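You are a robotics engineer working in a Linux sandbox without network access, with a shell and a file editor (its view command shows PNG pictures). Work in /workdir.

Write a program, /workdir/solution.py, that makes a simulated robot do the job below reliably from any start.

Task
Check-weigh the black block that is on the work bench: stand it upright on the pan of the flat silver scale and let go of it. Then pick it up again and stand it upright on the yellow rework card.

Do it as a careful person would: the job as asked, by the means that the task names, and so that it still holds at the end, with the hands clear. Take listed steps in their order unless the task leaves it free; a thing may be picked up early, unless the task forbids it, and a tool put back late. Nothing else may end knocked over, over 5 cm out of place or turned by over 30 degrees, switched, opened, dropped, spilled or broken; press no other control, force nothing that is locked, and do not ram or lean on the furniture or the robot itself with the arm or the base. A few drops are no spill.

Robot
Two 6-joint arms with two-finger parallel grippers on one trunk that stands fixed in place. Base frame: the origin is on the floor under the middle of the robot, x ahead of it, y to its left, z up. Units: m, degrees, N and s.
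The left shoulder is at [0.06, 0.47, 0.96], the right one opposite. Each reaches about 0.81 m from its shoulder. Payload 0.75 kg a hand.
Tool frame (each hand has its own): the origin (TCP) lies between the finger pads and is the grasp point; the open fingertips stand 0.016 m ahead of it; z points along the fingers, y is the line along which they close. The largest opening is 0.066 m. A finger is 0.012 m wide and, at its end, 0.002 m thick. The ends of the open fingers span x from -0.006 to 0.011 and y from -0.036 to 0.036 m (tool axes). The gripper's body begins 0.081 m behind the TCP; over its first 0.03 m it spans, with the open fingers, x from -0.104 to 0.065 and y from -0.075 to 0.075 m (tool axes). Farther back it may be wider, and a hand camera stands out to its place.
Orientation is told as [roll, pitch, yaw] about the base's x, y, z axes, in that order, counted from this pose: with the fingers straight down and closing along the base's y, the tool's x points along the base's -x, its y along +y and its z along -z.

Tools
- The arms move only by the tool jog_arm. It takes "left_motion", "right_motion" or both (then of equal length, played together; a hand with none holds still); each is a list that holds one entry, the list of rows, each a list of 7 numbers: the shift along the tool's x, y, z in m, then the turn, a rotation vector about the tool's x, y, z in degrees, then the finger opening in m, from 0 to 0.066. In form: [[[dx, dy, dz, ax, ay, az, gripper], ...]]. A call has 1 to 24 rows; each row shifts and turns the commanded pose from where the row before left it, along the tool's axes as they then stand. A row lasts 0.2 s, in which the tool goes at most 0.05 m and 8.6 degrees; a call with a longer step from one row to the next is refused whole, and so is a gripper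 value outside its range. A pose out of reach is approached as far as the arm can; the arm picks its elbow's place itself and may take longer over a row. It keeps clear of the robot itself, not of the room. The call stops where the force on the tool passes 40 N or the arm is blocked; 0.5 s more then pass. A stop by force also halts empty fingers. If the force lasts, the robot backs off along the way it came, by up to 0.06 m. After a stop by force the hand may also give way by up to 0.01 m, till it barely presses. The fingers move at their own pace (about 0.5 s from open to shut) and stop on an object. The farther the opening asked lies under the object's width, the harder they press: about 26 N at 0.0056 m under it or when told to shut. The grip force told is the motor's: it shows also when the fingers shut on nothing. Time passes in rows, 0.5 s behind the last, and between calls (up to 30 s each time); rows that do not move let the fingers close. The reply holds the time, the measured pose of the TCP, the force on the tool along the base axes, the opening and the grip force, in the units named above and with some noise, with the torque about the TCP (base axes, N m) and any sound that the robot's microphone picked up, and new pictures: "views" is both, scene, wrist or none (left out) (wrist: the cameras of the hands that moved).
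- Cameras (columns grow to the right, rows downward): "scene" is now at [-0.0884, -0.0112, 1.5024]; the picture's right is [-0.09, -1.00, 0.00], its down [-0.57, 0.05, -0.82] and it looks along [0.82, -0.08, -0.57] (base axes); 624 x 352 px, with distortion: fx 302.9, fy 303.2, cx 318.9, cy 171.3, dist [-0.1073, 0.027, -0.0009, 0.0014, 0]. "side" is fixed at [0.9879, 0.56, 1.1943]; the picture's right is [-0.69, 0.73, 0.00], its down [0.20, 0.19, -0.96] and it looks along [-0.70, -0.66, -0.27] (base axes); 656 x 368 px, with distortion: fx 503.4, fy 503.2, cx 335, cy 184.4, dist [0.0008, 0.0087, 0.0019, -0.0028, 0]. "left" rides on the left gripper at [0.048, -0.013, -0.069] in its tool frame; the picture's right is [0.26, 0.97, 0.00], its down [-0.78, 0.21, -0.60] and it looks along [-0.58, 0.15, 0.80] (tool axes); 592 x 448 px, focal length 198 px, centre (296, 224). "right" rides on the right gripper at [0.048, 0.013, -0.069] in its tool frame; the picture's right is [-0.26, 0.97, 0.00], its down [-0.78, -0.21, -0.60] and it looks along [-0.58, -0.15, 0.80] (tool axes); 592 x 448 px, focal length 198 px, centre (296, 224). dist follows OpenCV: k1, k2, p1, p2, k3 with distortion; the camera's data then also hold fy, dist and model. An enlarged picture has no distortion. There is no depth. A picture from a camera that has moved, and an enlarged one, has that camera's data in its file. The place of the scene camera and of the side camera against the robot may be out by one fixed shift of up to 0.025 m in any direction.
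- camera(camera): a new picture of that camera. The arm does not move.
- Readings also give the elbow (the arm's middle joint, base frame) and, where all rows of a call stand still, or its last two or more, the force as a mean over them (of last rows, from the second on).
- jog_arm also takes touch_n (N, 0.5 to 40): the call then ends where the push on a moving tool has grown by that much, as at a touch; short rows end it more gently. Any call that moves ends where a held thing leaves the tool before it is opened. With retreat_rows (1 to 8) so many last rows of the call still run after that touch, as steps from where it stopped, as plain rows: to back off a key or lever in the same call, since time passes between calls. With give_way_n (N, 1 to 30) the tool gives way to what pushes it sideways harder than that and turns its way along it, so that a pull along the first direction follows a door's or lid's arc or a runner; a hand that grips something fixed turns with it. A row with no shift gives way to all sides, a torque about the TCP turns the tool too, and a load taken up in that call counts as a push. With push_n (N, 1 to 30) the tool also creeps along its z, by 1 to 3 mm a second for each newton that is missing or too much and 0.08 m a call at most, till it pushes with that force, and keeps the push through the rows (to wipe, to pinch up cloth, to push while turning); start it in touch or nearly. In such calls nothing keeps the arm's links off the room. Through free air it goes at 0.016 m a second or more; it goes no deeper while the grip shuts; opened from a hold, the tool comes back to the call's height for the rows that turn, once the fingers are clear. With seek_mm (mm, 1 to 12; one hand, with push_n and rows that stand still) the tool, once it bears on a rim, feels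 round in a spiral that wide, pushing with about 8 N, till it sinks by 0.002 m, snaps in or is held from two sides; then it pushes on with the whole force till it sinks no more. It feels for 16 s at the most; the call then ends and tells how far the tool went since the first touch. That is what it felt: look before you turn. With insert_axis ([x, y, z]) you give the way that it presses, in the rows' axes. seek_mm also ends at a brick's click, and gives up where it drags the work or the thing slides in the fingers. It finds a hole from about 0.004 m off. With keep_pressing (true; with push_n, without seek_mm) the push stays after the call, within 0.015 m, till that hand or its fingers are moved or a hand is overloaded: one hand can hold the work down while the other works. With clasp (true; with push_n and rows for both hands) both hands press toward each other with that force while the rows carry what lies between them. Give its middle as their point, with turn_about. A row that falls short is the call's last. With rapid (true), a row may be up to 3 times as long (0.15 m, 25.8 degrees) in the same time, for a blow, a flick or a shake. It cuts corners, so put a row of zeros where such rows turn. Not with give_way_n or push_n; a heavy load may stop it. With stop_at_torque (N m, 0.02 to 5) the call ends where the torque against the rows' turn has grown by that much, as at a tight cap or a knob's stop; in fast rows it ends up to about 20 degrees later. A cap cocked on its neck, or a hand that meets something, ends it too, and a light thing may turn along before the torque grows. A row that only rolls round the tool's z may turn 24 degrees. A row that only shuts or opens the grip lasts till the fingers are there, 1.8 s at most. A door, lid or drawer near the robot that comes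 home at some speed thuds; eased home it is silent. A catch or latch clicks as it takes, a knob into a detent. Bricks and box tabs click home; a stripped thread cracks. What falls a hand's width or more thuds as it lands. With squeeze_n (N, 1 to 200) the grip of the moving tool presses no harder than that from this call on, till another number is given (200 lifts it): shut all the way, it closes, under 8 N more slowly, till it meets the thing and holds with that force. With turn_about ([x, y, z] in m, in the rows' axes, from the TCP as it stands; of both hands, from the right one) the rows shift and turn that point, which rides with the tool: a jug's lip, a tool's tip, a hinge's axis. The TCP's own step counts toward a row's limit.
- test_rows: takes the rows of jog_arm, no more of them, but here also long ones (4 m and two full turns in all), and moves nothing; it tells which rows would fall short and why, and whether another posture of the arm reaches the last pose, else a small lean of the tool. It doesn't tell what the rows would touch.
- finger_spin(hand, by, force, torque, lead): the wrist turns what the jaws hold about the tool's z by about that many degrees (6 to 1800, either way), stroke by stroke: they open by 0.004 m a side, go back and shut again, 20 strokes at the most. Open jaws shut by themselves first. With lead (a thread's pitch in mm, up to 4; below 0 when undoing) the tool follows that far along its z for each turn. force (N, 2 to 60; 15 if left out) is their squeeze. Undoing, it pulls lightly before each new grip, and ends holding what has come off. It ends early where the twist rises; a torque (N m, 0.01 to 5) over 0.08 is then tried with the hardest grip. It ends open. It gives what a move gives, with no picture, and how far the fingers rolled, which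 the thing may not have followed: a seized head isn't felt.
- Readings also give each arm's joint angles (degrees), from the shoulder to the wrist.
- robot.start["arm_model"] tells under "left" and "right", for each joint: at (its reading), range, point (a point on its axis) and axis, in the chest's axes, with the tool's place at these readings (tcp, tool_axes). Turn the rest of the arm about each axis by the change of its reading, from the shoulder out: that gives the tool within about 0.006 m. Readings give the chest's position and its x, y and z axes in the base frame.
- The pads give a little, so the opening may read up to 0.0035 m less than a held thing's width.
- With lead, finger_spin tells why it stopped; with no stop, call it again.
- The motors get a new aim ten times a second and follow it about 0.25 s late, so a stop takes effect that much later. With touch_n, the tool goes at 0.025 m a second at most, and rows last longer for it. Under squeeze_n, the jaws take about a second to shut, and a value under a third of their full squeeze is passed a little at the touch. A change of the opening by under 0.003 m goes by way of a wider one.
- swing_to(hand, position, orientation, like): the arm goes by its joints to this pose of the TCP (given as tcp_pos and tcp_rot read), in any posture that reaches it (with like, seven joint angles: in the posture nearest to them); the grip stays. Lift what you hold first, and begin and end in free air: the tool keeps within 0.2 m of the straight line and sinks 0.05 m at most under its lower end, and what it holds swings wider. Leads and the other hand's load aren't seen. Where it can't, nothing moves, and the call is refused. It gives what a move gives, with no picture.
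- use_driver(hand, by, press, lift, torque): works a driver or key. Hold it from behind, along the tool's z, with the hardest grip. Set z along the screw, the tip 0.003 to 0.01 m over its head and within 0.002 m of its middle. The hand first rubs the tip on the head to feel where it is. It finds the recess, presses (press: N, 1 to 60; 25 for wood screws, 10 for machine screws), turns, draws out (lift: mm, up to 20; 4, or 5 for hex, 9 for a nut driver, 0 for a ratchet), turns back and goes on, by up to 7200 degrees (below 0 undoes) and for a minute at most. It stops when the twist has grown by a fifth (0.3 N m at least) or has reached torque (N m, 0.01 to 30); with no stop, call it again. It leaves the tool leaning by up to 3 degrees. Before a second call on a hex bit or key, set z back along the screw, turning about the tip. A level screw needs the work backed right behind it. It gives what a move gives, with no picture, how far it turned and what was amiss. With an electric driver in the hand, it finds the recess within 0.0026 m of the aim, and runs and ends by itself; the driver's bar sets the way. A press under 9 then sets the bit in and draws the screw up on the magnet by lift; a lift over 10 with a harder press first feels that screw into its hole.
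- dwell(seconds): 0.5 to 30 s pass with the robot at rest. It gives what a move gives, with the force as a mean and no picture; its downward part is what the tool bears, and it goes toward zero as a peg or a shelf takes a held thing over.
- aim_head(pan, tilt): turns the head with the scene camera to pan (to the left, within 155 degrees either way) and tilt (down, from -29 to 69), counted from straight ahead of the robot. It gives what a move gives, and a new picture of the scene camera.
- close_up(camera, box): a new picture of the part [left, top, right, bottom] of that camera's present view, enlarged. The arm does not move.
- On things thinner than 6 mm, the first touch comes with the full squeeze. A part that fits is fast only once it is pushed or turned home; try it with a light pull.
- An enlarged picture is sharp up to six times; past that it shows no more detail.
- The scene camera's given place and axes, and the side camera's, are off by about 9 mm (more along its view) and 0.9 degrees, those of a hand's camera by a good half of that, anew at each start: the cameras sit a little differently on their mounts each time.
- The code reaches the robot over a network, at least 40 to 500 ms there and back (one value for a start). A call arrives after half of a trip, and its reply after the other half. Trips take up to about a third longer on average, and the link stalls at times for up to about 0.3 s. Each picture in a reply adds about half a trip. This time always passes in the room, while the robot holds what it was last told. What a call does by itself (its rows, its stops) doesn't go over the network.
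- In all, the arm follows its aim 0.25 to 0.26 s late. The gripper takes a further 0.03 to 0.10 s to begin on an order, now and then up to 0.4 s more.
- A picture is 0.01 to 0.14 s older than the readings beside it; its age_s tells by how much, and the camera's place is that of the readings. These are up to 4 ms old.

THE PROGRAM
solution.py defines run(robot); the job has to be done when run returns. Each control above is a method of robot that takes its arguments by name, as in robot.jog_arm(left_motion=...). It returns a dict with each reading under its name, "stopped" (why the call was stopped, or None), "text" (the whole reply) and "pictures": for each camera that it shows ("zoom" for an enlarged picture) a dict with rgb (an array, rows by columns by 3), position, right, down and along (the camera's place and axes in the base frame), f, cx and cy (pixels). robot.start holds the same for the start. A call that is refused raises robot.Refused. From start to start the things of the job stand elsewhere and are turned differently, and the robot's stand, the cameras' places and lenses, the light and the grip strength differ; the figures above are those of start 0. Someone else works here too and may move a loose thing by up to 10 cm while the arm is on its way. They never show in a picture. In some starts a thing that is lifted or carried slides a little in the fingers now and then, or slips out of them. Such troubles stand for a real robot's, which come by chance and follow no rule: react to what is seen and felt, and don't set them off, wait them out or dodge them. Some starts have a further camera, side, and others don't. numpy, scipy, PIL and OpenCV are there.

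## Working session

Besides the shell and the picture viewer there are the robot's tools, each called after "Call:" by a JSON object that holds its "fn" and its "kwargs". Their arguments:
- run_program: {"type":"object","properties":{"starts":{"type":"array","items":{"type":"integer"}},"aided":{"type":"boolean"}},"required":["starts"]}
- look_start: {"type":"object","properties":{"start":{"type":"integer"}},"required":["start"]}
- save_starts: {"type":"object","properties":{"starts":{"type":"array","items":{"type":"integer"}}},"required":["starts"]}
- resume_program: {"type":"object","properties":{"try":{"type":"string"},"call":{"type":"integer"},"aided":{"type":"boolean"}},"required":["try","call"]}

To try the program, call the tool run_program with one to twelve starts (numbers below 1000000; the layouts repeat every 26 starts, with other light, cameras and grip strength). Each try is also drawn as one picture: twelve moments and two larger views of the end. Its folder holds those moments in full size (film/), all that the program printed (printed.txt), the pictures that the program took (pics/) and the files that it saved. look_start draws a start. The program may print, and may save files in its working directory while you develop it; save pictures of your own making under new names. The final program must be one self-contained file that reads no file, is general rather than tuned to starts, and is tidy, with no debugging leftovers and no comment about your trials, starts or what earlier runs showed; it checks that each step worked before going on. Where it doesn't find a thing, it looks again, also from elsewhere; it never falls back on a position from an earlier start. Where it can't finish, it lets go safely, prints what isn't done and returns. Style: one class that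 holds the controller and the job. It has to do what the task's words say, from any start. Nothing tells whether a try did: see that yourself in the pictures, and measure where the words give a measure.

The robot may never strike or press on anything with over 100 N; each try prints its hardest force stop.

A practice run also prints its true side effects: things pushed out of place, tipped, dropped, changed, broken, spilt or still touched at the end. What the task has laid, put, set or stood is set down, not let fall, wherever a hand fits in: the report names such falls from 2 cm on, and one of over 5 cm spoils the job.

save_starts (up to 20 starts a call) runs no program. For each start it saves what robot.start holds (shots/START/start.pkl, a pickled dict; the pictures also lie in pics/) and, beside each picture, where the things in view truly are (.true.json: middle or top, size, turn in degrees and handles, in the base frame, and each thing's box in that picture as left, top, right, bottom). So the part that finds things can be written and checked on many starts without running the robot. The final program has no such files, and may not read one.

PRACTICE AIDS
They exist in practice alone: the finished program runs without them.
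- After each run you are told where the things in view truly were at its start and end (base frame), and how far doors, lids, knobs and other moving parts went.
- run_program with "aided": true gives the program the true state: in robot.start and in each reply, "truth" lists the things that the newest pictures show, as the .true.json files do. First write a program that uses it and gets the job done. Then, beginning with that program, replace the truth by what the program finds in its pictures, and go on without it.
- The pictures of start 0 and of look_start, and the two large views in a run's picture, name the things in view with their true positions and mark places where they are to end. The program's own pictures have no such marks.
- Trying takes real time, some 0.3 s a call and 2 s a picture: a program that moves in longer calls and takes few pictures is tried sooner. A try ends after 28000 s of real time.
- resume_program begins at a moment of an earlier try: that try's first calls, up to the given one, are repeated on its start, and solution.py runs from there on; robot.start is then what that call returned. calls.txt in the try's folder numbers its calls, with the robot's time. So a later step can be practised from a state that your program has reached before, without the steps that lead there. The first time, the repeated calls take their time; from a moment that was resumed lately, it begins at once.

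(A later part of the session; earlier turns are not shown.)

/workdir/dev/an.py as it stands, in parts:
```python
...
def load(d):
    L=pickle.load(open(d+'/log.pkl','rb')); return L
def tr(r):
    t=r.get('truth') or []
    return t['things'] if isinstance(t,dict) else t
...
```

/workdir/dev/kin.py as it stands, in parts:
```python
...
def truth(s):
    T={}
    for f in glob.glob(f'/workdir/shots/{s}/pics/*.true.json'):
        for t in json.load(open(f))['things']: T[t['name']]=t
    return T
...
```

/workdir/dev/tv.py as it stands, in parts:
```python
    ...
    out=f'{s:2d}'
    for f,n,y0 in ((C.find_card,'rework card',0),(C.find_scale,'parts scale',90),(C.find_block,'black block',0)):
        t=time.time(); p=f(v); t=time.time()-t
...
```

View /workdir/runs/007_start2/film.png

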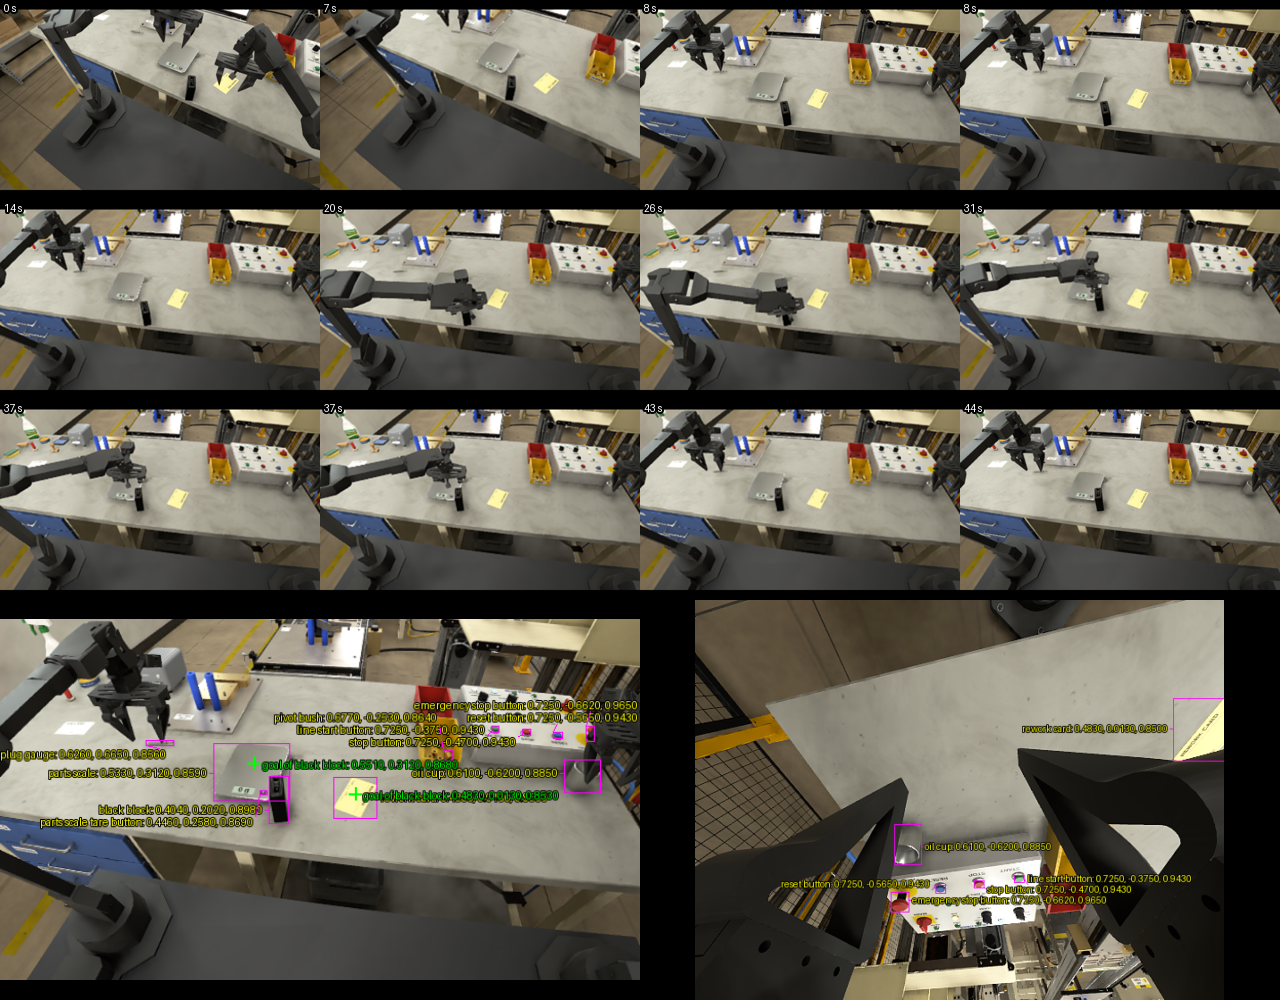

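```bash
cd /workdir && python3 dev/an.py 2 runs/007_start5 | cut -c1-200 | tail -62; python3 dev/an.py 2 runs/007_start7 | cut -c1-200 | sed -n '5,200p'
```

```text
59 calibrate left 0.64 [ 5.9  1.5 -1.6]
60 jog_arm left 18 [0.3194, 0.1868, 1.038] [-0.3, -24.6, -90.2] 0.0659 [1.1, 0.7, 6.4] []
61 by_hand sh 0.91 grip in tool [ -5.7  13.6 153.9] jump [  5.4  12.  -11.5] [0.9 2.6 3.3] B [0.325, 0.12, 0.898] -90.0 t0
62 jog_arm left 8 [0.3296, 0.1503, 0.9844] [0.9, -22.7, -87.7] 0.0659 [0.6, 1.3, 4.9] []
63 by_hand sh 0.91 grip in tool [-1.9 -4.4 87.2] jump [ 2.3 -3.4  4.5] [ 0.5 -0.  -0.2] B [0.325, 0.12, 0.898] -90.0 t0
64 jog_arm left 1 [0.3249, 0.1483, 0.9816] [1.2, -21.7, -87.8] 0.0659 [7.3, -4.7, 4.4] []
65 by_hand sh 0.91 grip in tool [-2.8  0.3 83.6] jump [0.1 0.5 0.3] [ 0.3 -0.2  0.1] B [0.325, 0.12, 0.898] -90.0 t0
66 jog_arm left 5 [0.3255, 0.133, 0.9528] [2.3, -23.2, -87.7] 0.0659 [1.1, -0.2, 6.4] []
67 by_hand sh 0.85 grip in tool [ 1.1 -2.3 49.3] jump [ 0.6 -2.3  2.1] [ 0.  -0.3 -0.2] B [0.325, 0.12, 0.898] -90.0 t0
68 jog_arm left 6 [0.3265, 0.1148, 0.9076] [2.2, -22.7, -88.1] 0.0659 [2.2, -0.4, 7.5] []
69 by_hand sh 0.74 grip in tool [-0.5 -3.2 -1.3] jump [ 0.1 -2.7  2. ] [-0.1 -0.4 -0.3] B [0.325, 0.12, 0.898] -90.0 t0
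70 jog_arm left 1 [0.323, 0.1134, 0.9056] [1.6, -23.4, -88.5] 0.0659 [0.3, -0.3, 2.7] []
71 by_hand sh 0.67 grip in tool [ 0.5  0.3 -3.5] jump [-0.6 -0.1 -0.3] [ 0.   0.  -0.3] B [0.325, 0.12, 0.898] -90.0 t0
72 jog_arm left 2 [0.3226, 0.1134, 0.9054] [1.5, -23.4, -88.5] 0.0359 [5.8, -2.7, 5.6] []
72 gripped left [26.8  0.  52.4] B [0.325, 0.12, 0.898] -90.0 t0
73 jog_arm left 6 [0.3201, 0.1153, 0.9362] [0.2, -21.7, -88.3] 0.0359 [1.3, -1.5, -9.5] []
74 jog_arm left 2 [0.3217, 0.1134, 0.9474] [1.0, -22.6, -88.4] 0.0359 [1.1, -2.1, -11.8] []
75 jog_arm left 14 [0.5345, 0.2248, 0.9597] [1.5, -21.8, -26.2] 0.0359 [-16.7, 8.0, -7.0] []
76 jog_arm left 2 [0.5444, 0.2223, 0.9577] [1.2, -25.1, -24.9] 0.0359 [7.1, -4.7, 15.3] []
77 jog_arm left 2 [0.5442, 0.2224, 0.9576] [1.1, -25.5, -24.9] 0.0359 [3.4, -3.8, 17.0] []
78 jog_arm left 2 [0.5438, 0.2228, 0.956] [1.2, -25.6, -25.1] 0.0355 [14.0, -7.1, 26.2] []
79 jog_arm left 2 [0.5409, 0.2242, 0.9494] [1.7, -24.0, -25.8] 0.0359 [-8.7, 5.3, 18.6] []
81 stays scale sh 0.99 [ 4.7  1.4 -4.4]
81 held sh 0.49 corr [-22.7  -6.    0. ] rawdz -3 B [0.538, 0.232, 0.916] -27.0 t0
82 jog_arm left 3 [0.5541, 0.2257, 0.939] [1.8, -22.2, -26.9] 0.0359 [-20.5, 6.4, 19.9] []
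83 jog_arm left 2 [0.5584, 0.2271, 0.938] [1.5, -22.1, -26.3] 0.0359 [-19.5, 2.3, 18.1] []
84 jog_arm left 1 [0.5638, 0.2308, 0.9381] [1.3, -23.0, -25.4] 0.0359 [-8.9, -2.0, 18.8] []
86 stays scale sh 1.00 [ 5.6  1.6 -5. ]
86 held sh 0.66 corr [7.2 3.2 0. ] rawdz -6 B [0.559, 0.239, 0.916] -27.0 t0
87 jog_arm left 1 [0.5635, 0.2312, 0.9382] [1.4, -23.8, -24.8] 0.0359 [16.6, -10.0, 19.8] []
88 jog_arm left 1 [0.5588, 0.2333, 0.9379] [1.8, -23.8, -24.9] 0.0359 [18.8, -7.4, 19.6] []
89 jog_arm left 1 [0.558, 0.2332, 0.9378] [2.1, -23.6, -25.3] 0.0359 [7.7, 0.5, 13.5] []
90 jog_arm left 1 [0.5571, 0.2325, 0.9376] [2.2, -23.4, -25.7] 0.0359 [10.3, 0.9, 14.2] []
91 jog_arm left 1 [0.5518, 0.2269, 0.9372] [1.7, -22.7, -26.3] 0.0359 [-5.8, 9.8, 10.1] []
92 jog_arm left 1 [0.552, 0.2267, 0.9371] [1.6, -22.5, -25.9] 0.0359 [-12.8, 11.7, 10.4] []
93 jog_arm left 3 [0.5531, 0.2252, 0.9368] [1.2, -22.8, -25.7] 0.0359 [-12.5, 10.8, 19.7] []
93 lower dz 13.2 lag 21.6 1 [-12.5, 10.8, 19.7]
94 jog_arm left 2 [0.5549, 0.2232, 0.9362] [0.9, -23.4, -25.6] 0.0359 [-8.6, 7.3, 22.8] []
94 lower dz 12.6 lag 26.0 2 [-8.6, 7.3, 22.8]
95 jog_arm left 2 [0.5566, 0.2218, 0.935] [0.8, -24.0, -25.7] 0.0359 [-2.3, 3.3, 26.2] []
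95 lower dz 11.4 lag 29.8 3 [-2.3, 3.3, 26.2]
96 jog_arm left 2 [0.5574, 0.2211, 0.9316] [0.7, -24.5, -25.8] 0.0359 [1.4, -0.7, 26.7] []
96 lower dz 8.0 lag 31.4 0 [1.4, -0.7, 26.7]
97 jog_arm left 2 [0.5574, 0.221, 0.9279] [0.6, -24.9, -25.9] 0.0359 [6.1, -3.3, 27.5] []
97 lower dz 4.3 lag 32.7 0 [6.1, -3.3, 27.5]
98 jog_arm left 2 [0.5565, 0.2216, 0.9229] [0.5, -25.2, -25.9] 0.0359 [8.4, -5.3, 26.4] []
98 lower dz -0.7 lag 32.7 0 [8.4, -5.3, 26.4]
99 jog_arm left 2 [0.5562, 0.2217, 0.9203] [0.4, -25.3, -26.0] 0.0359 [5.0, -3.5, 27.7] []
99 lower dz -3.3 lag 35.1 0 [5.0, -3.5, 27.7]
100 jog_arm left 2 [0.5564, 0.2218, 0.9179] [0.4, -25.5, -26.0] 0.0359 [-0.4, -1.0, 29.7] []
100 lower dz -5.7 lag 37.7 0 [-0.4, -1.0, 29.7]
101 jog_arm left 2 [0.5564, 0.2221, 0.9124] [0.4, -25.5, -26.0] 0.0359 [2.2, -0.9, 29.2] []
101 lower dz -11.2 lag 37.2 0 [2.2, -0.9, 29.2]
102 jog_arm left 2 [0.5567, 0.222, 0.9089] [0.4, -25.6, -26.0] 0.0359 [-0.2, -0.6, 29.3] []
102 lower dz -14.7 lag 38.7 0 [-0.2, -0.6, 29.3]
103 jog_arm left 2 [0.5568, 0.2219, 0.9038] [0.4, -25.5, -26.0] 0.0359 [-0.3, -0.3, 31.5] []
103 lower dz -19.8 lag 38.6 0 [-0.3, -0.3, 31.5]
104 jog_arm left 2 [0.557, 0.2219, 0.9036] [0.4, -25.6, -26.0] 0.0359 [1.7, -0.5, 39.2] []
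104 lower dz -20.0 lag 43.4 1 [1.7, -0.5, 39.2]
105 STOP stopped in row 2 (left hand): the force on the tool passed its limit at 45 N (the readings are from after the stop); the commanded pose is now the measured one
105 jog_arm left 2 [0.557, 0.2214, 0.9047] [0.4, -25.7, -26.0] 0.0359 [-7.8, 3.3, 0.6] []
105 trouble {'text': 'the left arm was stopped (stopped in row 2 (left hand): the force on the tool passed its limit at 45 N (the readings are from after the stop); the commanded pose is now the measu
4 swing_to right  [0.3592, -0.4503, 1.1045] [0.1, 1.0, 0.1] 0.066 [-8.2, -1.6, -8.9] []
7 locate scale [0.574, 0.235, 0.868] 0 up 1.00 [0.49, 0.68, 0.01]
9 locate block [0.436, 0.183, 0.85] 89 up 1.00 0.79
11 locate card [0.541, -0.053, 0.85] 101 up 1.00 [0.15, 1.0, -0.0]
11 plan {'name': 'pan', 'cost': 0.17, 'reach': 0.57} ['left', 30, 269.4, -25, None] B [0.436, 0.174, 0.898] 89.0 t0
12 calibrate left 0.64 [-2.3  1.6  2.2]
13 jog_arm left 18 [0.4371, 0.2565, 1.0326] [-0.1, -29.7, -90.4] 0.066 [1.2, 0.0, 6.0] []
14 by_hand sh 0.90 grip in tool [-19.4  -0.3 147.8] jump [16.4 -1.3  2. ] [-0.9  0.5  0.2] B [0.436, 0.174, 0.898] 89.0 t0
15 jog_arm left 7 [0.4374, 0.2098, 0.9914] [-0.5, -29.4, -90.6] 0.066 [1.6, 0.4, 6.2] []
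16 by_hand sh 0.77 grip in tool [ 3.1  0.3 87.4] jump [-2.8  0.9 -0.1] [ 0.3 -0.4  0.1] B [0.436, 0.174, 0.898] 89.0 t0
17 jog_arm left 5 [0.4366, 0.1918, 0.9536] [-0.9, -29.6, -89.4] 0.066 [1.5, -0.3, 6.7] []
18 by_hand sh 0.76 grip in tool [ 2.3  1.2 45. ] jump [-1.6  0.9 -0.4] [ 0.1 -0.4  0.2] B [0.436, 0.174, 0.898] 89.0 t0
19 jog_arm left 5 [0.4369, 0.1712, 0.913] [-1.0, -30.4, -89.3] 0.066 [3.3, -0.5, 6.4] []
20 by_hand sh 0.68 grip in tool [ 1.7  1.6 -2.8] jump [-2.3  1.4  1.2] [ 0.1 -0.1  0.5] B [0.436, 0.174, 0.898] 89.0 t0
21 jog_arm left 2 [0.4361, 0.1709, 0.9119] [-1.0, -30.5, -89.5] 0.0355 [-3.1, 2.5, 4.9] []
21 gripped left [32.5  0.  49.7] B [0.434, 0.174, 0.898] 89.0 t0
22 jog_arm left 6 [0.4338, 0.1728, 0.9316] [-4.2, -28.8, -88.0] 0.0355 [-0.2, 0.1, -13.1] []
23 jog_arm left 4 [0.4363, 0.1716, 0.9597] [-1.3, -30.4, -89.2] 0.0355 [2.2, 0.0, -11.6] []
24 jog_arm left 12 [0.5927, 0.225, 0.9672] [-1.4, -29.0, -24.6] 0.0355 [-19.1, 8.8, -6.1] []
25 jog_arm left 2 [0.5987, 0.2248, 0.9555] [-0.7, -30.5, -24.5] 0.0355 [2.3, -0.4, 3.4] []
27 stays scale sh 0.78 [-0.7  2.9 -2.2]
27 held sh 0.66 corr [-1.  -2.7  0. ] rawdz -9 B [0.595, 0.224, 0.941] 154.0 t4
28 jog_arm left 2 [0.5977, 0.2286, 0.9443] [-0.7, -30.5, -24.3] 0.0355 [2.0, -1.7, 3.8] []
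29 jog_arm left 3 [0.5976, 0.2284, 0.9333] [-1.0, -30.5, -24.2] 0.0355 [3.0, -2.7, 2.7] []
29 lower dz 3.6 lag -9.1 0 [3.0, -2.7, 2.7]
30 jog_arm left 2 [0.5986, 0.2284, 0.9323] [-1.2, -31.1, -24.1] 0.0355 [4.6, -3.6, 8.1] []
30 lower dz 2.6 lag -5.1 0 [4.6, -3.6, 8.1]
31 jog_arm left 2 [0.6, 0.228, 0.9311] [-1.2, -31.8, -24.0] 0.0357 [8.9, -4.6, 8.8] []
31 lower dz 1.4 lag -1.3 0 [8.9, -4.6, 8.8]
32 jog_arm left 2 [0.6007, 0.2279, 0.9304] [-1.2, -32.2, -23.9] 0.0355 [6.0, -2.6, 9.8] []
32 lower dz 0.7 lag 3.0 0 [6.0, -2.6, 9.8]
33 jog_arm left 2 [0.6014, 0.2278, 0.9297] [-1.2, -32.6, -23.9] 0.0355 [3.2, -2.0, 13.6] []
33 lower dz -0.0 lag 7.3 1 [3.2, -2.0, 13.6]
34 jog_arm left 2 [0.6027, 0.2273, 0.9293] [-1.2, -33.1, -23.9] 0.0355 [5.0, -2.1, 17.8] []
34 lower dz -0.4 lag 11.9 2 [5.0, -2.1, 17.8]
35 jog_arm left 3 [0.6026, 0.2274, 0.9295] [-1.2, -33.1, -23.8] 0.0355 [-2.5, 0.0, 6.1] []
36 held sh 0.47 corr [-1.9  2.   0. ] rawdz -3 B [0.599, 0.226, 0.916] 155.0 t0
37 jog_arm left 2 [0.6028, 0.2273, 0.9296] [-1.3, -33.2, -23.7] 0.0655 [8.9, -4.9, 2.9] []
37 released {'goal': 'pan'}  B [0.599, 0.226, 0.916] 155.0 t0
38 jog_arm left 3 [0.5896, 0.2338, 0.9148] [-0.8, -29.4, -24.3] 0.0655 [19.2, -7.5, -3.9] []
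39 jog_arm left 6 [0.5827, 0.2364, 0.9688] [-1.4, -33.1, -23.7] 0.0655 [18.0, -7.7, -1.7] []
40 jog_arm left 4 [0.5654, 0.2446, 0.9951] [-1.4, -33.2, -23.7] 0.0655 [18.1, -7.8, 0.2] []
41 jog_arm left 4 [0.55, 0.2534, 1.0233] [-1.4, -33.3, -23.6] 0.0655 [15.9, -7.8, 0.1] []
42 jog_arm left 12 [0.3657, 0.4478, 1.1024] [0.2, 1.4, 0.1] 0.0655 [14.5, -2.0, 5.5] []
43 swing_to left  [0.3644, 0.4493, 1.1017] [0.2, 1.6, 0.1] 0.0655 [14.4, -3.0, 6.2] []
44 locate scale [0.573, 0.24, 0.868] 0 up 1.00 [0.66, 0.84, -0.02]
45 locate block [0.595, 0.235, 0.868] 155 up 1.00 0.85
46 locate card [0.541, -0.053, 0.85] 101 up 1.00 [0.15, 1.0, -0.0]
47 plan {'name': 'card', 'cost': 1.935, 'reach': 0.57} ['left', 30, 335.35, -90, [0.4, 0.06, 0.85]] B [0.599, 0.226, 0.916] 155.0 t0
48 jog_arm left 12 [0.5357, 0.2583, 1.0465] [0.0, -28.8, -24.4] 0.0655 [-11.9, 6.2, -2.9] []
49 by_hand sh 0.94 grip in tool [ -5.3  -5.  140.2] jump [-0.2 -3.8 -6.4] [-2.1  1.2 -0.2] B [0.599, 0.226, 0.916] 155.0 t0
50 jog_arm left 6 [0.5571, 0.2418, 1.0038] [-2.3, -28.9, -23.9] 0.0655 [-15.0, 5.8, -2.2] []
51 by_hand sh 0.91 grip in tool [-3.   6.3 89.1] jump [-0.1  2.   1. ] [ 0.  -0.1  0.6] B [0.599, 0.226, 0.916] 155.0 t0
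52 jog_arm left 1 [0.562, 0.2459, 1.0059] [-2.4, -28.6, -23.5] 0.0655 [-10.7, 3.6, -1.3] []
53 by_hand sh 0.92 grip in tool [-0.1 -0.1 89.8] jump [-0.  -0.7 -0. ] [-0.1  0.1 -0.5] B [0.599, 0.226, 0.916] 155.0 t0
54 jog_arm left 5 [0.5812, 0.2382, 0.9661] [-2.3, -28.5, -23.2] 0.0655 [-16.6, 8.3, -2.0] []
55 by_hand sh 0.83 grip in tool [-1.3 -1.1 44.2] jump [0.2 1.6 0.8] [ 0.  -0.4  0. ] B [0.599, 0.226, 0.916] 155.0 t0
56 jog_arm left 5 [0.5997, 0.2274, 0.9279] [-2.5, -29.0, -23.4] 0.0655 [-15.5, 7.8, 0.8] []
57 by_hand sh 0.84 grip in tool [-0.2  1.   0.4] jump [ 0.2  1.7 -0.3] [ 0.5 -0.7  0. ] B [0.599, 0.226, 0.916] 155.0 t0
58 jog_arm left 2 [0.6005, 0.2269, 0.9279] [-2.6, -29.1, -23.3] 0.0355 [-19.7, 8.7, -0.2] []
58 gripped left [31.  0. 54.] B [0.598, 0.225, 0.916] 155.0 t0
59 jog_arm left 4 [0.6011, 0.2264, 0.9426] [-2.6, -27.8, -23.3] 0.0355 [-13.5, 6.4, -8.8] []
60 jog_arm left 2 [0.6004, 0.2266, 0.9434] [-2.5, -27.6, -23.4] 0.0355 [1.5, 0.0, -10.2] []
61 jog_arm left 2 [0.6018, 0.2257, 0.9511] [-2.7, -28.4, -23.3] 0.0355 [0.9, -1.1, -13.4] []
62 jog_arm left 14 [0.4071, 0.057, 0.9768] [-3.8, -27.5, -87.7] 0.037 [-15.3, 14.6, -6.7] []
63 jog_arm left 6 [0.411, 0.0446, 0.9485] [-1.6, -31.1, -88.8] 0.0367 [9.9, -6.0, 16.4] []
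64 jog_arm left 3 [0.411, 0.0449, 0.9481] [-0.8, -31.6, -89.3] 0.0365 [11.0, -8.5, 22.1] []
65 jog_arm left 3 [0.4114, 0.0475, 0.9456] [-0.3, -30.9, -90.0] 0.0357 [10.6, -9.3, 27.2] []
66 jog_arm left 2 [0.4115, 0.0481, 0.945] [-0.5, -30.9, -89.8] 0.0357 [9.1, -7.3, 36.5] []
67 STOP stopped in row 1 (left hand): the force on the tool passed its limit at 41 N (the readings are from after the stop); the commanded pose is now the measured one
67 jog_arm left 1 [0.4103, 0.0496, 0.943] [-1.0, -31.0, -89.2] 0.0355 [-7.1, 5.9, -4.6] []
67 trouble {'text': 'the left arm was stopped (stopped in row 1 (left hand): the force on the tool passed its limit at 41 N (the readings are from after the stop); the commanded pose is now the measur
```

```bash
cd /workdir && ls runs/007_start5/pics | grep -v json | tail -14 | tr '\n' ' '; echo; ls runs/007_start7/pics | grep -v json | tr '\n' ' '; cat dev/sheet.py; cat runs/007_start7/calls.txt | sed -n '58,70p' | cut -c1-200
```

```text
068_zoom.png 069_zoom.png 070_zoom.png 071_left.png 074_left.png 076_left.png 078_left.png 081_left.png 083_left.png 085_left.png 096_left.png 097_zoom.png 102_left.png 103_zoom.png 
000_left.png 000_right.png 000_scene.png 000_side.png 006_scene.png 007_zoom.png 008_zoom.png 009_zoom.png 010_zoom.png 012_zoom.png 013_zoom.png 014_left.png 017_left.png 019_left.png 021_left.png 024_left.png 031_left.png 032_zoom.png 042_zoom.png 052_zoom.png 053_zoom.png 055_zoom.png 056_zoom.png 058_left.png 061_left.png 063_left.png 065_left.png 068_left.png import sys,cv2,numpy as np,glob
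# usage: sheet.py out cols files...
out,cols=sys.argv[1],int(sys.argv[2]); ims=[]
for f in sys.argv[3:]:
    im=cv2.imread(f); c=np.zeros((448,624,3),np.uint8); s=min(1,624/im.shape[1],448/im.shape[0])
    if s<1: im=cv2.resize(im,None,fx=s,fy=s,interpolation=cv2.INTER_AREA)
    c[:im.shape[0],:im.shape[1]]=im[:448,:624]; cv2.putText(c,'/'.join(f.split('/')[-3::2]),(5,440),0,0.6,(0,255,0),2); ims.append(c)
while len(ims)%cols: ims.append(np.zeros_like(ims[0]))
cv2.imwrite(out,np.vstack([np.hstack(ims[i:i+cols]) for i in range(0,len(ims),cols)]))
58 71.4 s jog_arm
59 72.8 s jog_arm
60 73.9 s jog_arm
61 74.9 s jog_arm
62 78.4 s jog_arm
63 80.2 s jog_arm
64 81.5 s jog_arm
65 82.7 s jog_arm
66 83.8 s jog_arm
67 85.0 s jog_arm
```

```bash
cd /workdir && python3 dev/sheet.py dev/s.png 3 runs/007_start5/pics/{085_left,096_left,097_zoom}.png runs/007_start7/pics/{024_left,031_left,032_zoom}.png; python3 - <<'E'
import sys; sys.path.insert(0,'dev')
from an import *
import pickle
L=load('runs/007_start7')
k=0
for n,a,r in L:
    if n.startswith('note') or n=='start': continue
    k+=1
    if 57<=k<=67:
        b=[x for x in tr(r) if x['name']=='black block']
        print(k,n,b[0] if b else None)
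print(L[-2][2]['text'][:1500])
E
```

```text
57 camera {'name': 'black block', 'centre': [0.599, 0.226, 0.916], 'size': [0.072, 0.036, 0.096], 'yaw': 155.0, 'tilt': 0, 'foot_top_z': [0.868, 0.964]}
58 jog_arm {'name': 'black block', 'centre': [0.598, 0.225, 0.916], 'size': [0.072, 0.036, 0.096], 'yaw': 155.0, 'tilt': 0, 'foot_top_z': [0.868, 0.964]}
59 jog_arm {'name': 'black block', 'centre': [0.599, 0.225, 0.93], 'size': [0.072, 0.036, 0.096], 'yaw': 155.0, 'tilt': 1, 'foot_top_z': [0.882, 0.979]}
60 jog_arm {'name': 'black block', 'centre': [0.599, 0.225, 0.931], 'size': [0.072, 0.036, 0.096], 'yaw': 155.0, 'tilt': 1, 'foot_top_z': [0.882, 0.98]}
61 jog_arm {'name': 'black block', 'centre': [0.6, 0.224, 0.939], 'size': [0.072, 0.036, 0.096], 'yaw': 155.0, 'tilt': 1, 'foot_top_z': [0.891, 0.987]}
62 jog_arm {'name': 'black block', 'centre': [0.41, 0.055, 0.927], 'size': [0.072, 0.036, 0.096], 'yaw': 93.0, 'tilt': 6, 'foot_top_z': [0.877, 0.978]}
63 jog_arm {'name': 'black block', 'centre': [0.413, 0.041, 0.9], 'size': [0.072, 0.036, 0.096], 'yaw': 91.0, 'tilt': 6, 'foot_top_z': [0.85, 0.949]}
64 jog_arm {'name': 'black block', 'centre': [0.413, 0.041, 0.9], 'size': [0.072, 0.036, 0.096], 'yaw': 91.0, 'tilt': 6, 'foot_top_z': [0.85, 0.949]}
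65 jog_arm {'name': 'black block', 'centre': [0.412, 0.044, 0.899], 'size': [0.072, 0.036, 0.096], 'yaw': 90.0, 'tilt': 2, 'foot_top_z': [0.85, 0.947]}
66 jog_arm {'name': 'black block', 'centre': [0.411, 0.044, 0.898], 'size': [0.072, 0.036, 0.096], 'yaw': 90.0, 'tilt': 2, 'foot_top_z': [0.85, 0.947]}
67 jog_arm {'name': 'black block', 'centre': [0.409, 0.046, 0.898], 'size': [0.072, 0.036, 0.096], 'yaw': 90.0, 'tilt': 0, 'foot_top_z': [0.85, 0.946]}
time: 85.0
left_tcp_pos: [0.4103, 0.0496, 0.943]
left_tcp_rot: [-1.0, -31.0, -89.2]
left_ft_force: [-7.1, 5.9, -4.6]
left_ft_torque: [-0.28, -0.07, 0.12]
left_grip_width: 0.0355
left_grasp_force: 33.1
left_joint angles: [42.0, 26.6, 0.0, 80.3, 28.3, 55.2, -60.3]
left_elbow: [0.1992, 0.3448, 1.2021]
right_tcp_pos: [0.3603, -0.45, 1.1055]
right_tcp_rot: [-0.1, 0.9, 0.1]
right_ft_force: [-0.7, -0.3, -0.4]
right_ft_torque: [0.02, 0.05, 0.02]
right_grip_width: 0.066
right_grasp_force: 0.1
right_joint angles: [3.8, -10.0, 0.0, 92.4, 0.0, 98.5, 3.7]
right_elbow: [0.0669, -0.47, 1.266]
left joints allow a turn about the tool's z of: [110.0, -230.0]
chest position: [0.0001, 0.0001, 0.96]
chest axes: [[1.0, 0.0, 0.0], [0.0, 1.0, 0.0], [0.0, 0.0, 1.0]]
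head pan, tilt: [7.9, 46.9]
stops so far: 1, the hardest at 41 N
stopped in row 1 (left hand): the force on the tool passed its limit at 41 N (the readings are from after the stop); the commanded pose is now the measured one
```

View /workdir/dev/s.png

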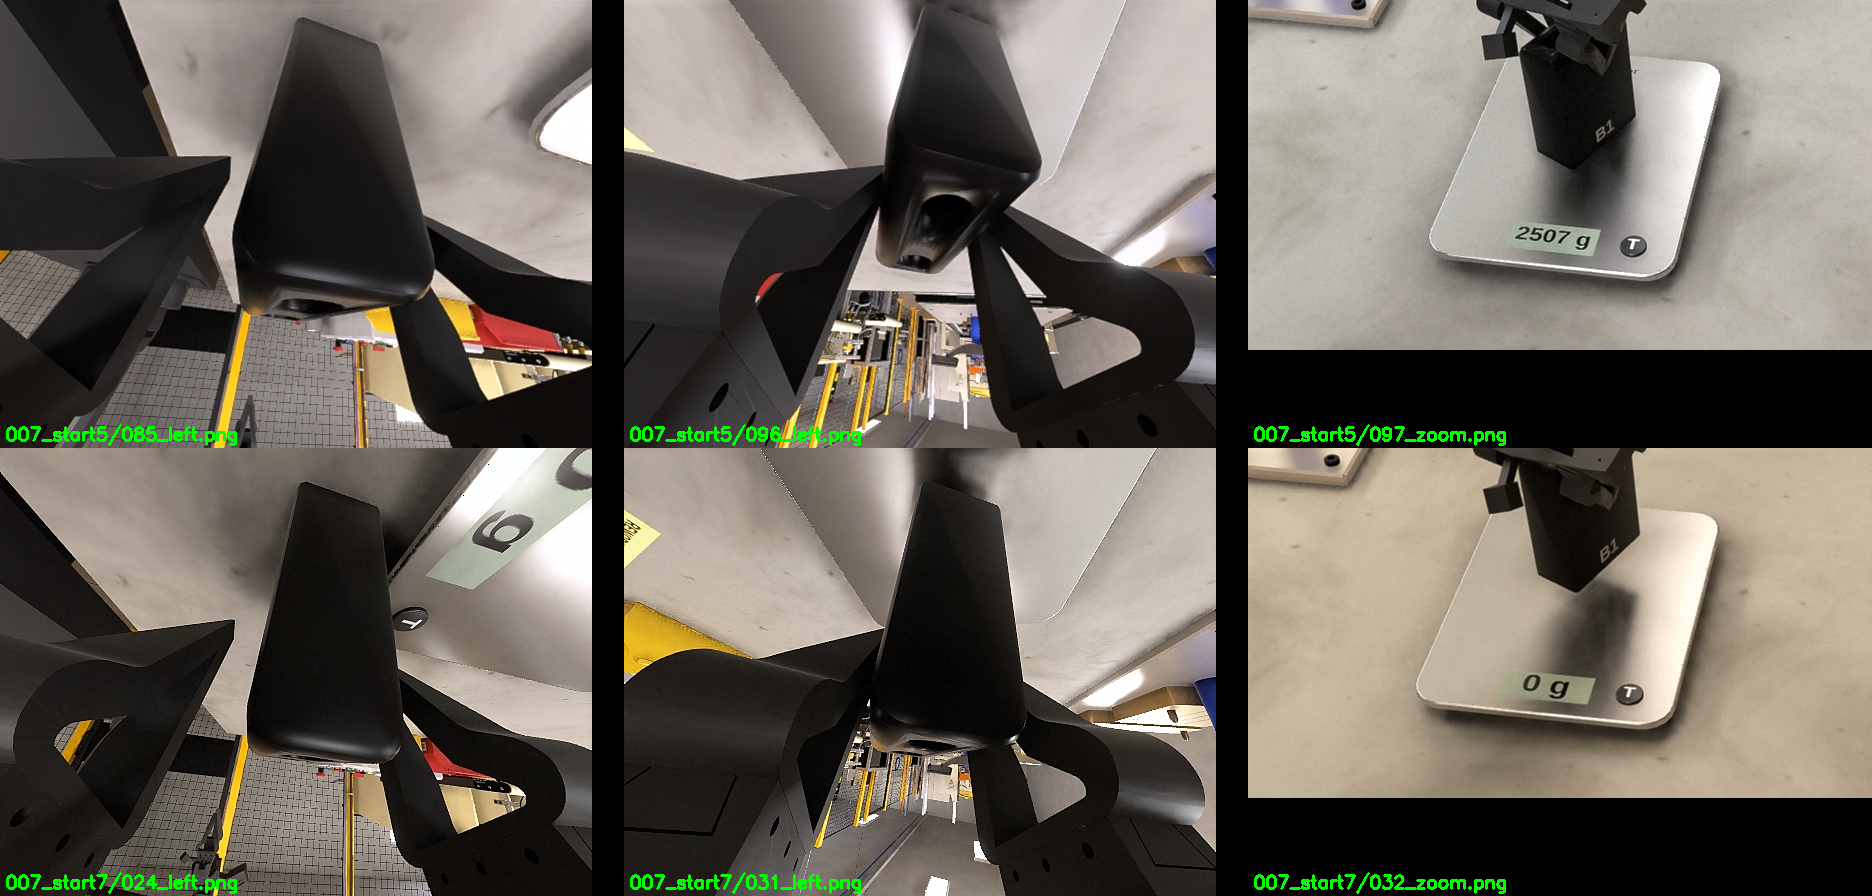

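```bash
cd /workdir && python3 dev/an.py 1 runs/007_start3 | cut -c1-200 | tail -4;  python3 dev/an.py 0 runs/007_start4 runs/007_start6 | cut -c1-200; ls runs/007_start1/pics | grep -v json | tr '\n' ' '; ls runs/007_start3/pics | grep -v json | tail -3; python3 dev/sheet.py dev/s.png 3 runs/007_start1/pics/{006_scene,011_zoom,012_zoom,013_zoom}.png $(ls runs/007_start3/pics/*.png | tail -2)
```

```text
27 stays scale sh 0.93 [ 10.8   2.6 -13.7]
27 held sh 0.47 corr [-9.4 -4.4  0. ] rawdz -2 B [0.536, 0.126, 0.937] 147.0 t5
30 stays scale sh 0.48 [-0.5  3.2 -2.7]
30 trouble {'text': 'the pan has been moved'}  B [0.549, 0.13, 0.936] 147.0 t3
== runs/007_start4
11 plan {'name': 'pan', 'cost': 0.181, 'reach': 0.57} ['left', 35, 335.63, -35, None] B [0.356, 0.087, 0.898] 155.0 t0
23 gripped left [35.5  0.  50.1] B [0.357, 0.088, 0.898] 155.0 t0
51 released {'goal': 'pan'}  B [0.547, 0.124, 0.916] 143.0 t0
63 plan {'name': 'card', 'cost': 1.014, 'reach': 0.57} ['left', 35, 323.83, -90, [0.4, -0.06, 0.85]] B [0.547, 0.124, 0.916] 143.0 t0
72 gripped left [32.7  0.  49.1] B [0.547, 0.124, 0.916] 143.0 t0
89 released {'goal': 'spot'}  B [0.377, -0.057, 0.898] 89.0 t0
98 plan {'name': 'card', 'cost': 0.12, 'reach': 0.57} ['right', 30, 89.06, 30, None] B [0.377, -0.057, 0.898] 89.0 t0
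108 gripped right [26.1 -0.  49.9] B [0.377, -0.057, 0.898] 89.0 t0
123 released {'goal': 'card'}  B [0.509, -0.186, 0.898] 30.0 t0
== runs/007_start6
11 plan {'name': 'pan', 'cost': 2.047, 'reach': 0.57} ['left', 30, 241.38, -25, None] B [0.327, -0.021, 0.898] -120.0 t0
27 gripped left [27.6 -0.  52.5] B [0.328, -0.022, 0.898] -120.0 t0
49 released {'goal': 'pan'}  B [0.563, 0.22, 0.916] -26.0 t0
59 plan {'name': 'card', 'cost': 2.093, 'reach': 0.57} ['left', 30, 335.24, -90, [0.4, 0.04, 0.85]] B [0.563, 0.22, 0.916] -26.0 t0
68 gripped left [32.7 -0.  50.9] B [0.564, 0.221, 0.916] -26.0 t0
96 released {'goal': 'spot'}  B [0.405, 0.018, 0.898] -90.0 t0
105 plan {'name': 'card', 'cost': 1.161, 'reach': 0.57} ['right', 40, 91.59, 20, None] B [0.405, 0.018, 0.898] -90.0 t0
115 gripped right [41.   0.  43.6] B [0.405, 0.019, 0.898] -90.0 t0
143 released {'goal': 'card'}  B [0.604, -0.052, 0.898] -159.0 t0
000_left.png 000_right.png 000_scene.png 000_side.png 006_scene.png 007_zoom.png 008_zoom.png 009_zoom.png 011_zoom.png 012_zoom.png 013_zoom.png 014_zoom.png 015_zoom.png 016_zoom.png 018_zoom.png 019_zoom.png 020_scene.png 021_zoom.png 022_zoom.png 023_zoom.png 024_zoom.png 025_zoom.png 026_zoom.png 027_zoom.png 029_scene.png 030_scene.png 031_zoom.png 032_zoom.png 033_zoom.png 034_zoom.png 035_zoom.png 036_zoom.png 037_zoom.png 039_scene.png 032_zoom.png
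034_left.png
035_zoom.png
```

View /workdir/dev/s.png

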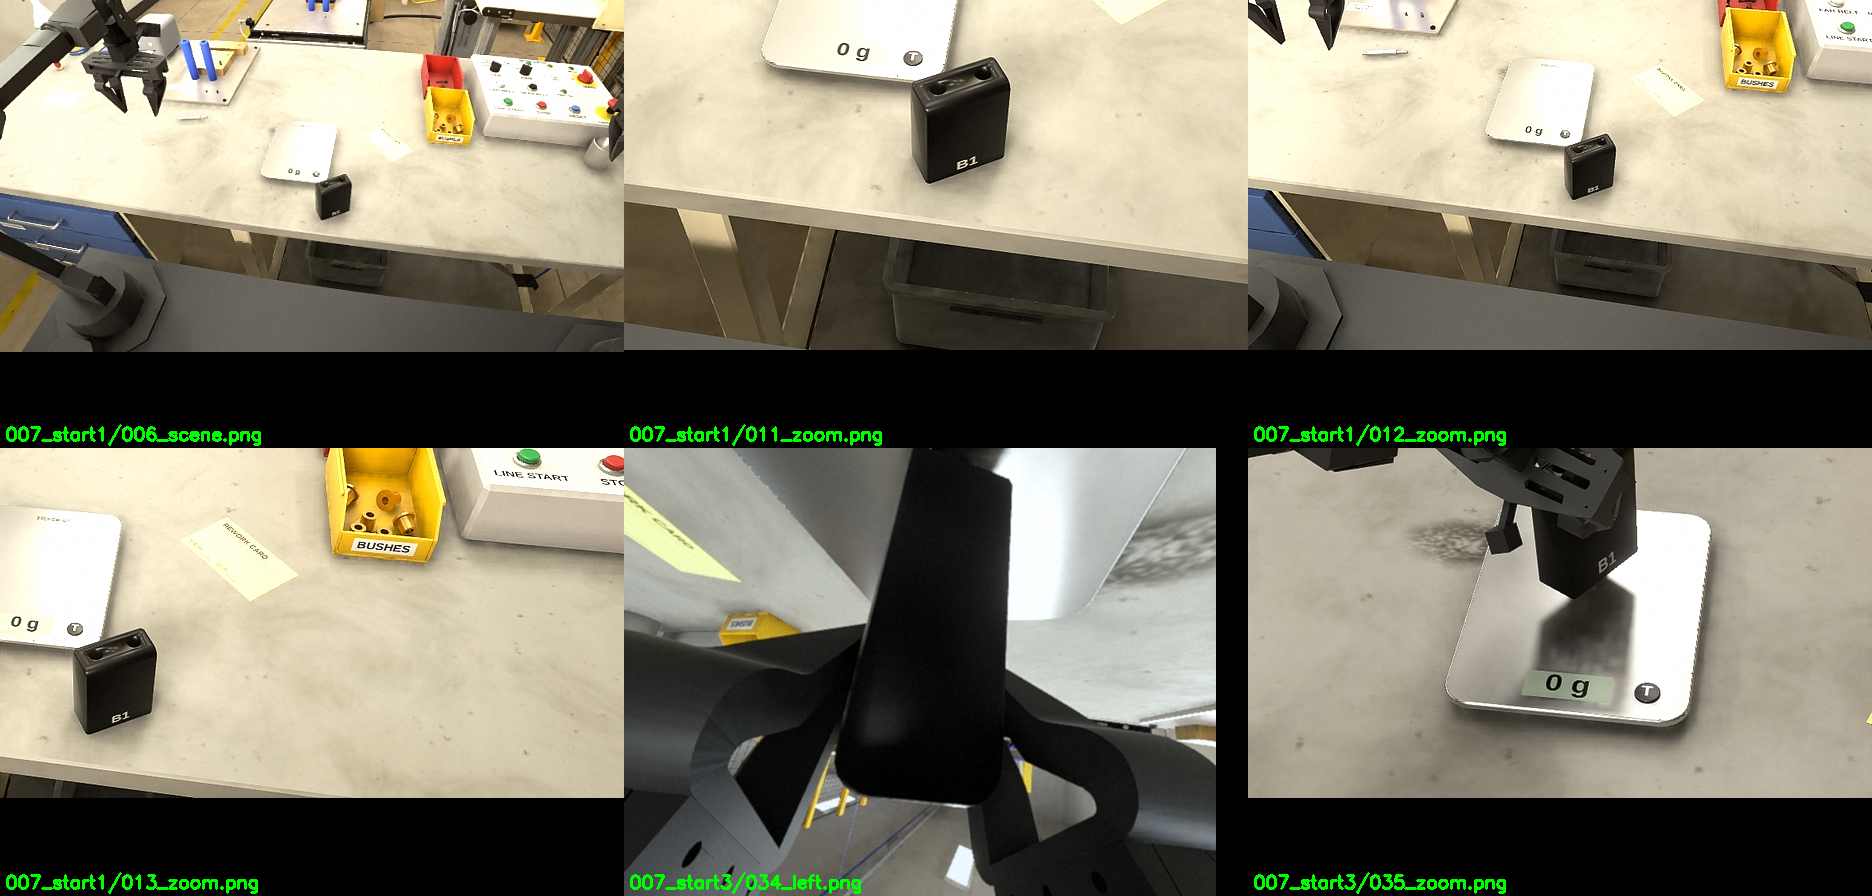

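```bash
cd /workdir && cat dev/tv.py | head -40; cat > dev/col.py <<'E'
import sys,glob,json,pickle,numpy as np,cv2
sys.path.insert(0,'/workdir'); sys.path.insert(0,'/workdir/dev')
from an import *
rows=[]
def stats(rgb,box,tag):
    l,t,r,b=[int(v) for v in box]
    if l<2 or t<2 or r>rgb.shape[1]-2 or b>rgb.shape[0]-2: return
    cx,cy=(l+r)//2,(t+b)//2; w,h=max((r-l)//6,1),max((b-t)//6,1)
    c=np.median(rgb[cy-h:cy+h+1,cx-w:cx+w+1].reshape(-1,3),0)
    m=np.ones(rgb.shape[:2],bool); m[t:b,l:r]=0; k=np.zeros_like(m); p=max((r-l)//4,3); k[max(t-p,0):b+p,max(l-p,0):r+p]=1
    be=np.median(rgb[m&k],0)
    if c.mean()>80: rows.append((tag,c,be))
for s in range(40):
    for f in glob.glob(f'shots/{s}/pics/*scene.true.json'):
        T=json.load(open(f)); T=T['things'] if isinstance(T,dict) else T
        for x in T:
            if x['name']=='rework card':
                box=[v for k,v in x.items() if 'box' in k][0]
                stats(cv2.imread(f.replace('.true.json','.png'))[...,::-1].astype(float),box,s)
for t,c,b in sorted(rows,key=lambda r:r[2].mean()): print(t,c,b,(c/b).round(2).tolist())
E
python3 dev/col.py; python3 -c "
import cv2
im=cv2.imread('/workdir/runs/007_start1/pics/013_zoom.png')[...,::-1]; print(im[110,230],im[130,250],im[170,250],im[60,160],im[120,60])
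im=cv2.imread('/workdir/runs/007_start1/pics/012_zoom.png')[...,::-1]; print(im[95,420],im[100,430],im[130,420],im[60,380],im[90,290])"
```

```text
import pickle,sys,time,glob,numpy as np,cv2
exec(open('p0_head.py').read()+open('p1_geom.py').read()+open('p2_vision.py').read())
C=CheckWeigher
np.set_printoptions(precision=1,suppress=True)
def things(L,k):
    T={}
    for n,a,r in L[:k+1]:
        t=r.get('truth') or []
        for x in (t['things'] if isinstance(t,dict) else t): T[x['name']]=x
    return T
if __name__=='__main__':
  for s in range(1,13):
    L=pickle.load(open(f'../runs/004_start{s}/log.pkl','rb')); T=things(L,3); v=C.view_of(L[3][2]['pictures']['zoom'])
    out=f'{s:2d}'
    for f,n,y0 in ((C.find_card,'rework card',0),(C.find_scale,'parts scale',90),(C.find_block,'black block',0)):
        t=time.time(); p=f(v); t=time.time()-t
        out+=f' | {np.round(C.dbg,2).tolist()} {t:.1f}s '
        if p is None: out+='NONE'; continue
        e=(p[0]-T[n]['centre'])*1000
        if n=='black block': e[2]+=48
        out+=f"{e} {C.wrap(C.yaw_of(p[1][:,0])-T[n]['yaw']-y0,360 if y0 else 180):.1f} {p[1][2,2]:.2f}"
    print(out)
38 [157. 159. 111.] [55. 57. 54.] [2.85, 2.79, 2.06]
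27 [105.  97.  79.] [69. 64. 57.] [1.52, 1.52, 1.39]
7 [141. 126.  87.] [73. 65. 56.] [1.93, 1.94, 1.55]
15 [255. 255. 204.] [65. 66. 65.] [3.92, 3.86, 3.14]
12 [255. 255. 184.] [117.  109.5 102. ] [2.18, 2.33, 1.8]
30 [238. 220. 148.] [152. 144. 139.] [1.57, 1.53, 1.06]
29 [245. 238. 169.] [156. 154. 150.] [1.57, 1.55, 1.13]
11 [243. 230. 154.] [167. 162. 147.] [1.46, 1.42, 1.05]
9 [230. 228. 180.] [171. 164. 152.] [1.35, 1.39, 1.18]
32 [226. 219. 176.] [171. 166. 155.] [1.32, 1.32, 1.14]
28 [159. 158. 127.] [173. 170. 158.] [0.92, 0.93, 0.8]
24 [255. 255. 171.] [176. 170. 157.] [1.45, 1.5, 1.09]
25 [103.  99.  87.] [185. 173. 149.] [0.56, 0.57, 0.58]
14 [255. 255. 166.] [177. 174. 159.] [1.44, 1.47, 1.04]
4 [253. 241. 172.] [195. 175. 150.] [1.3, 1.38, 1.15]
20 [237. 239. 185.] [182. 177. 164.] [1.3, 1.35, 1.13]
13 [236. 235. 172.] [188.  178.  161.5] [1.26, 1.32, 1.07]
23 [218. 216. 191.] [186. 178. 166.] [1.17, 1.21, 1.15]
3 [254. 254. 189.] [190. 182. 162.] [1.34, 1.4, 1.17]
33 [243. 245. 188.] [182. 183. 172.] [1.34, 1.34, 1.09]
22 [241. 243. 186.] [189.  184.  169.5] [1.28, 1.32, 1.1]
18 [251. 254. 188.] [195. 184. 164.] [1.29, 1.38, 1.15]
17 [244. 245. 184.] [185. 185. 179.] [1.32, 1.32, 1.03]
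10 [242. 255. 198.] [186. 189. 175.] [1.3, 1.35, 1.13]
2 [255. 255. 181.] [195. 190. 170.] [1.31, 1.34, 1.06]
34 [255. 255. 182.] [195. 190. 173.] [1.31, 1.34, 1.05]
39 [249. 252. 186.] [200. 193. 167.] [1.25, 1.31, 1.11]
16 [255. 255. 201.] [206. 191. 168.] [1.24, 1.34, 1.2]
26 [136. 129.  96.] [210. 194. 169.] [0.65, 0.66, 0.57]
6 [255. 255. 200.] [203. 197. 181.] [1.26, 1.29, 1.1]
21 [243. 245. 220.] [211.5 197.  178. ] [1.15, 1.24, 1.24]
35 [251. 249. 211.] [201. 202. 193.] [1.25, 1.23, 1.09]
5 [255. 255. 209.] [210. 203. 191.] [1.21, 1.26, 1.09]
19 [255. 254. 212.] [219. 203. 183.] [1.16, 1.25, 1.16]
31 [255. 255. 204.] [222. 207. 178.] [1.15, 1.23, 1.15]
37 [255. 253. 219.] [222. 209. 190.] [1.15, 1.21, 1.15]
8 [255. 255. 220.] [232. 221. 201.] [1.1, 1.15, 1.09]
36 [255. 255. 247.] [230. 223. 217.] [1.11, 1.14, 1.14]
1 [255. 255. 249.] [249. 236. 203.] [1.02, 1.08, 1.23]
[255 255 227] [255 255 220] [219 205 176] [253 242 212] [255 255 255]
[255 254 238] [255 254 234] [236 223 191] [255 251 221] [255 255 253]
```

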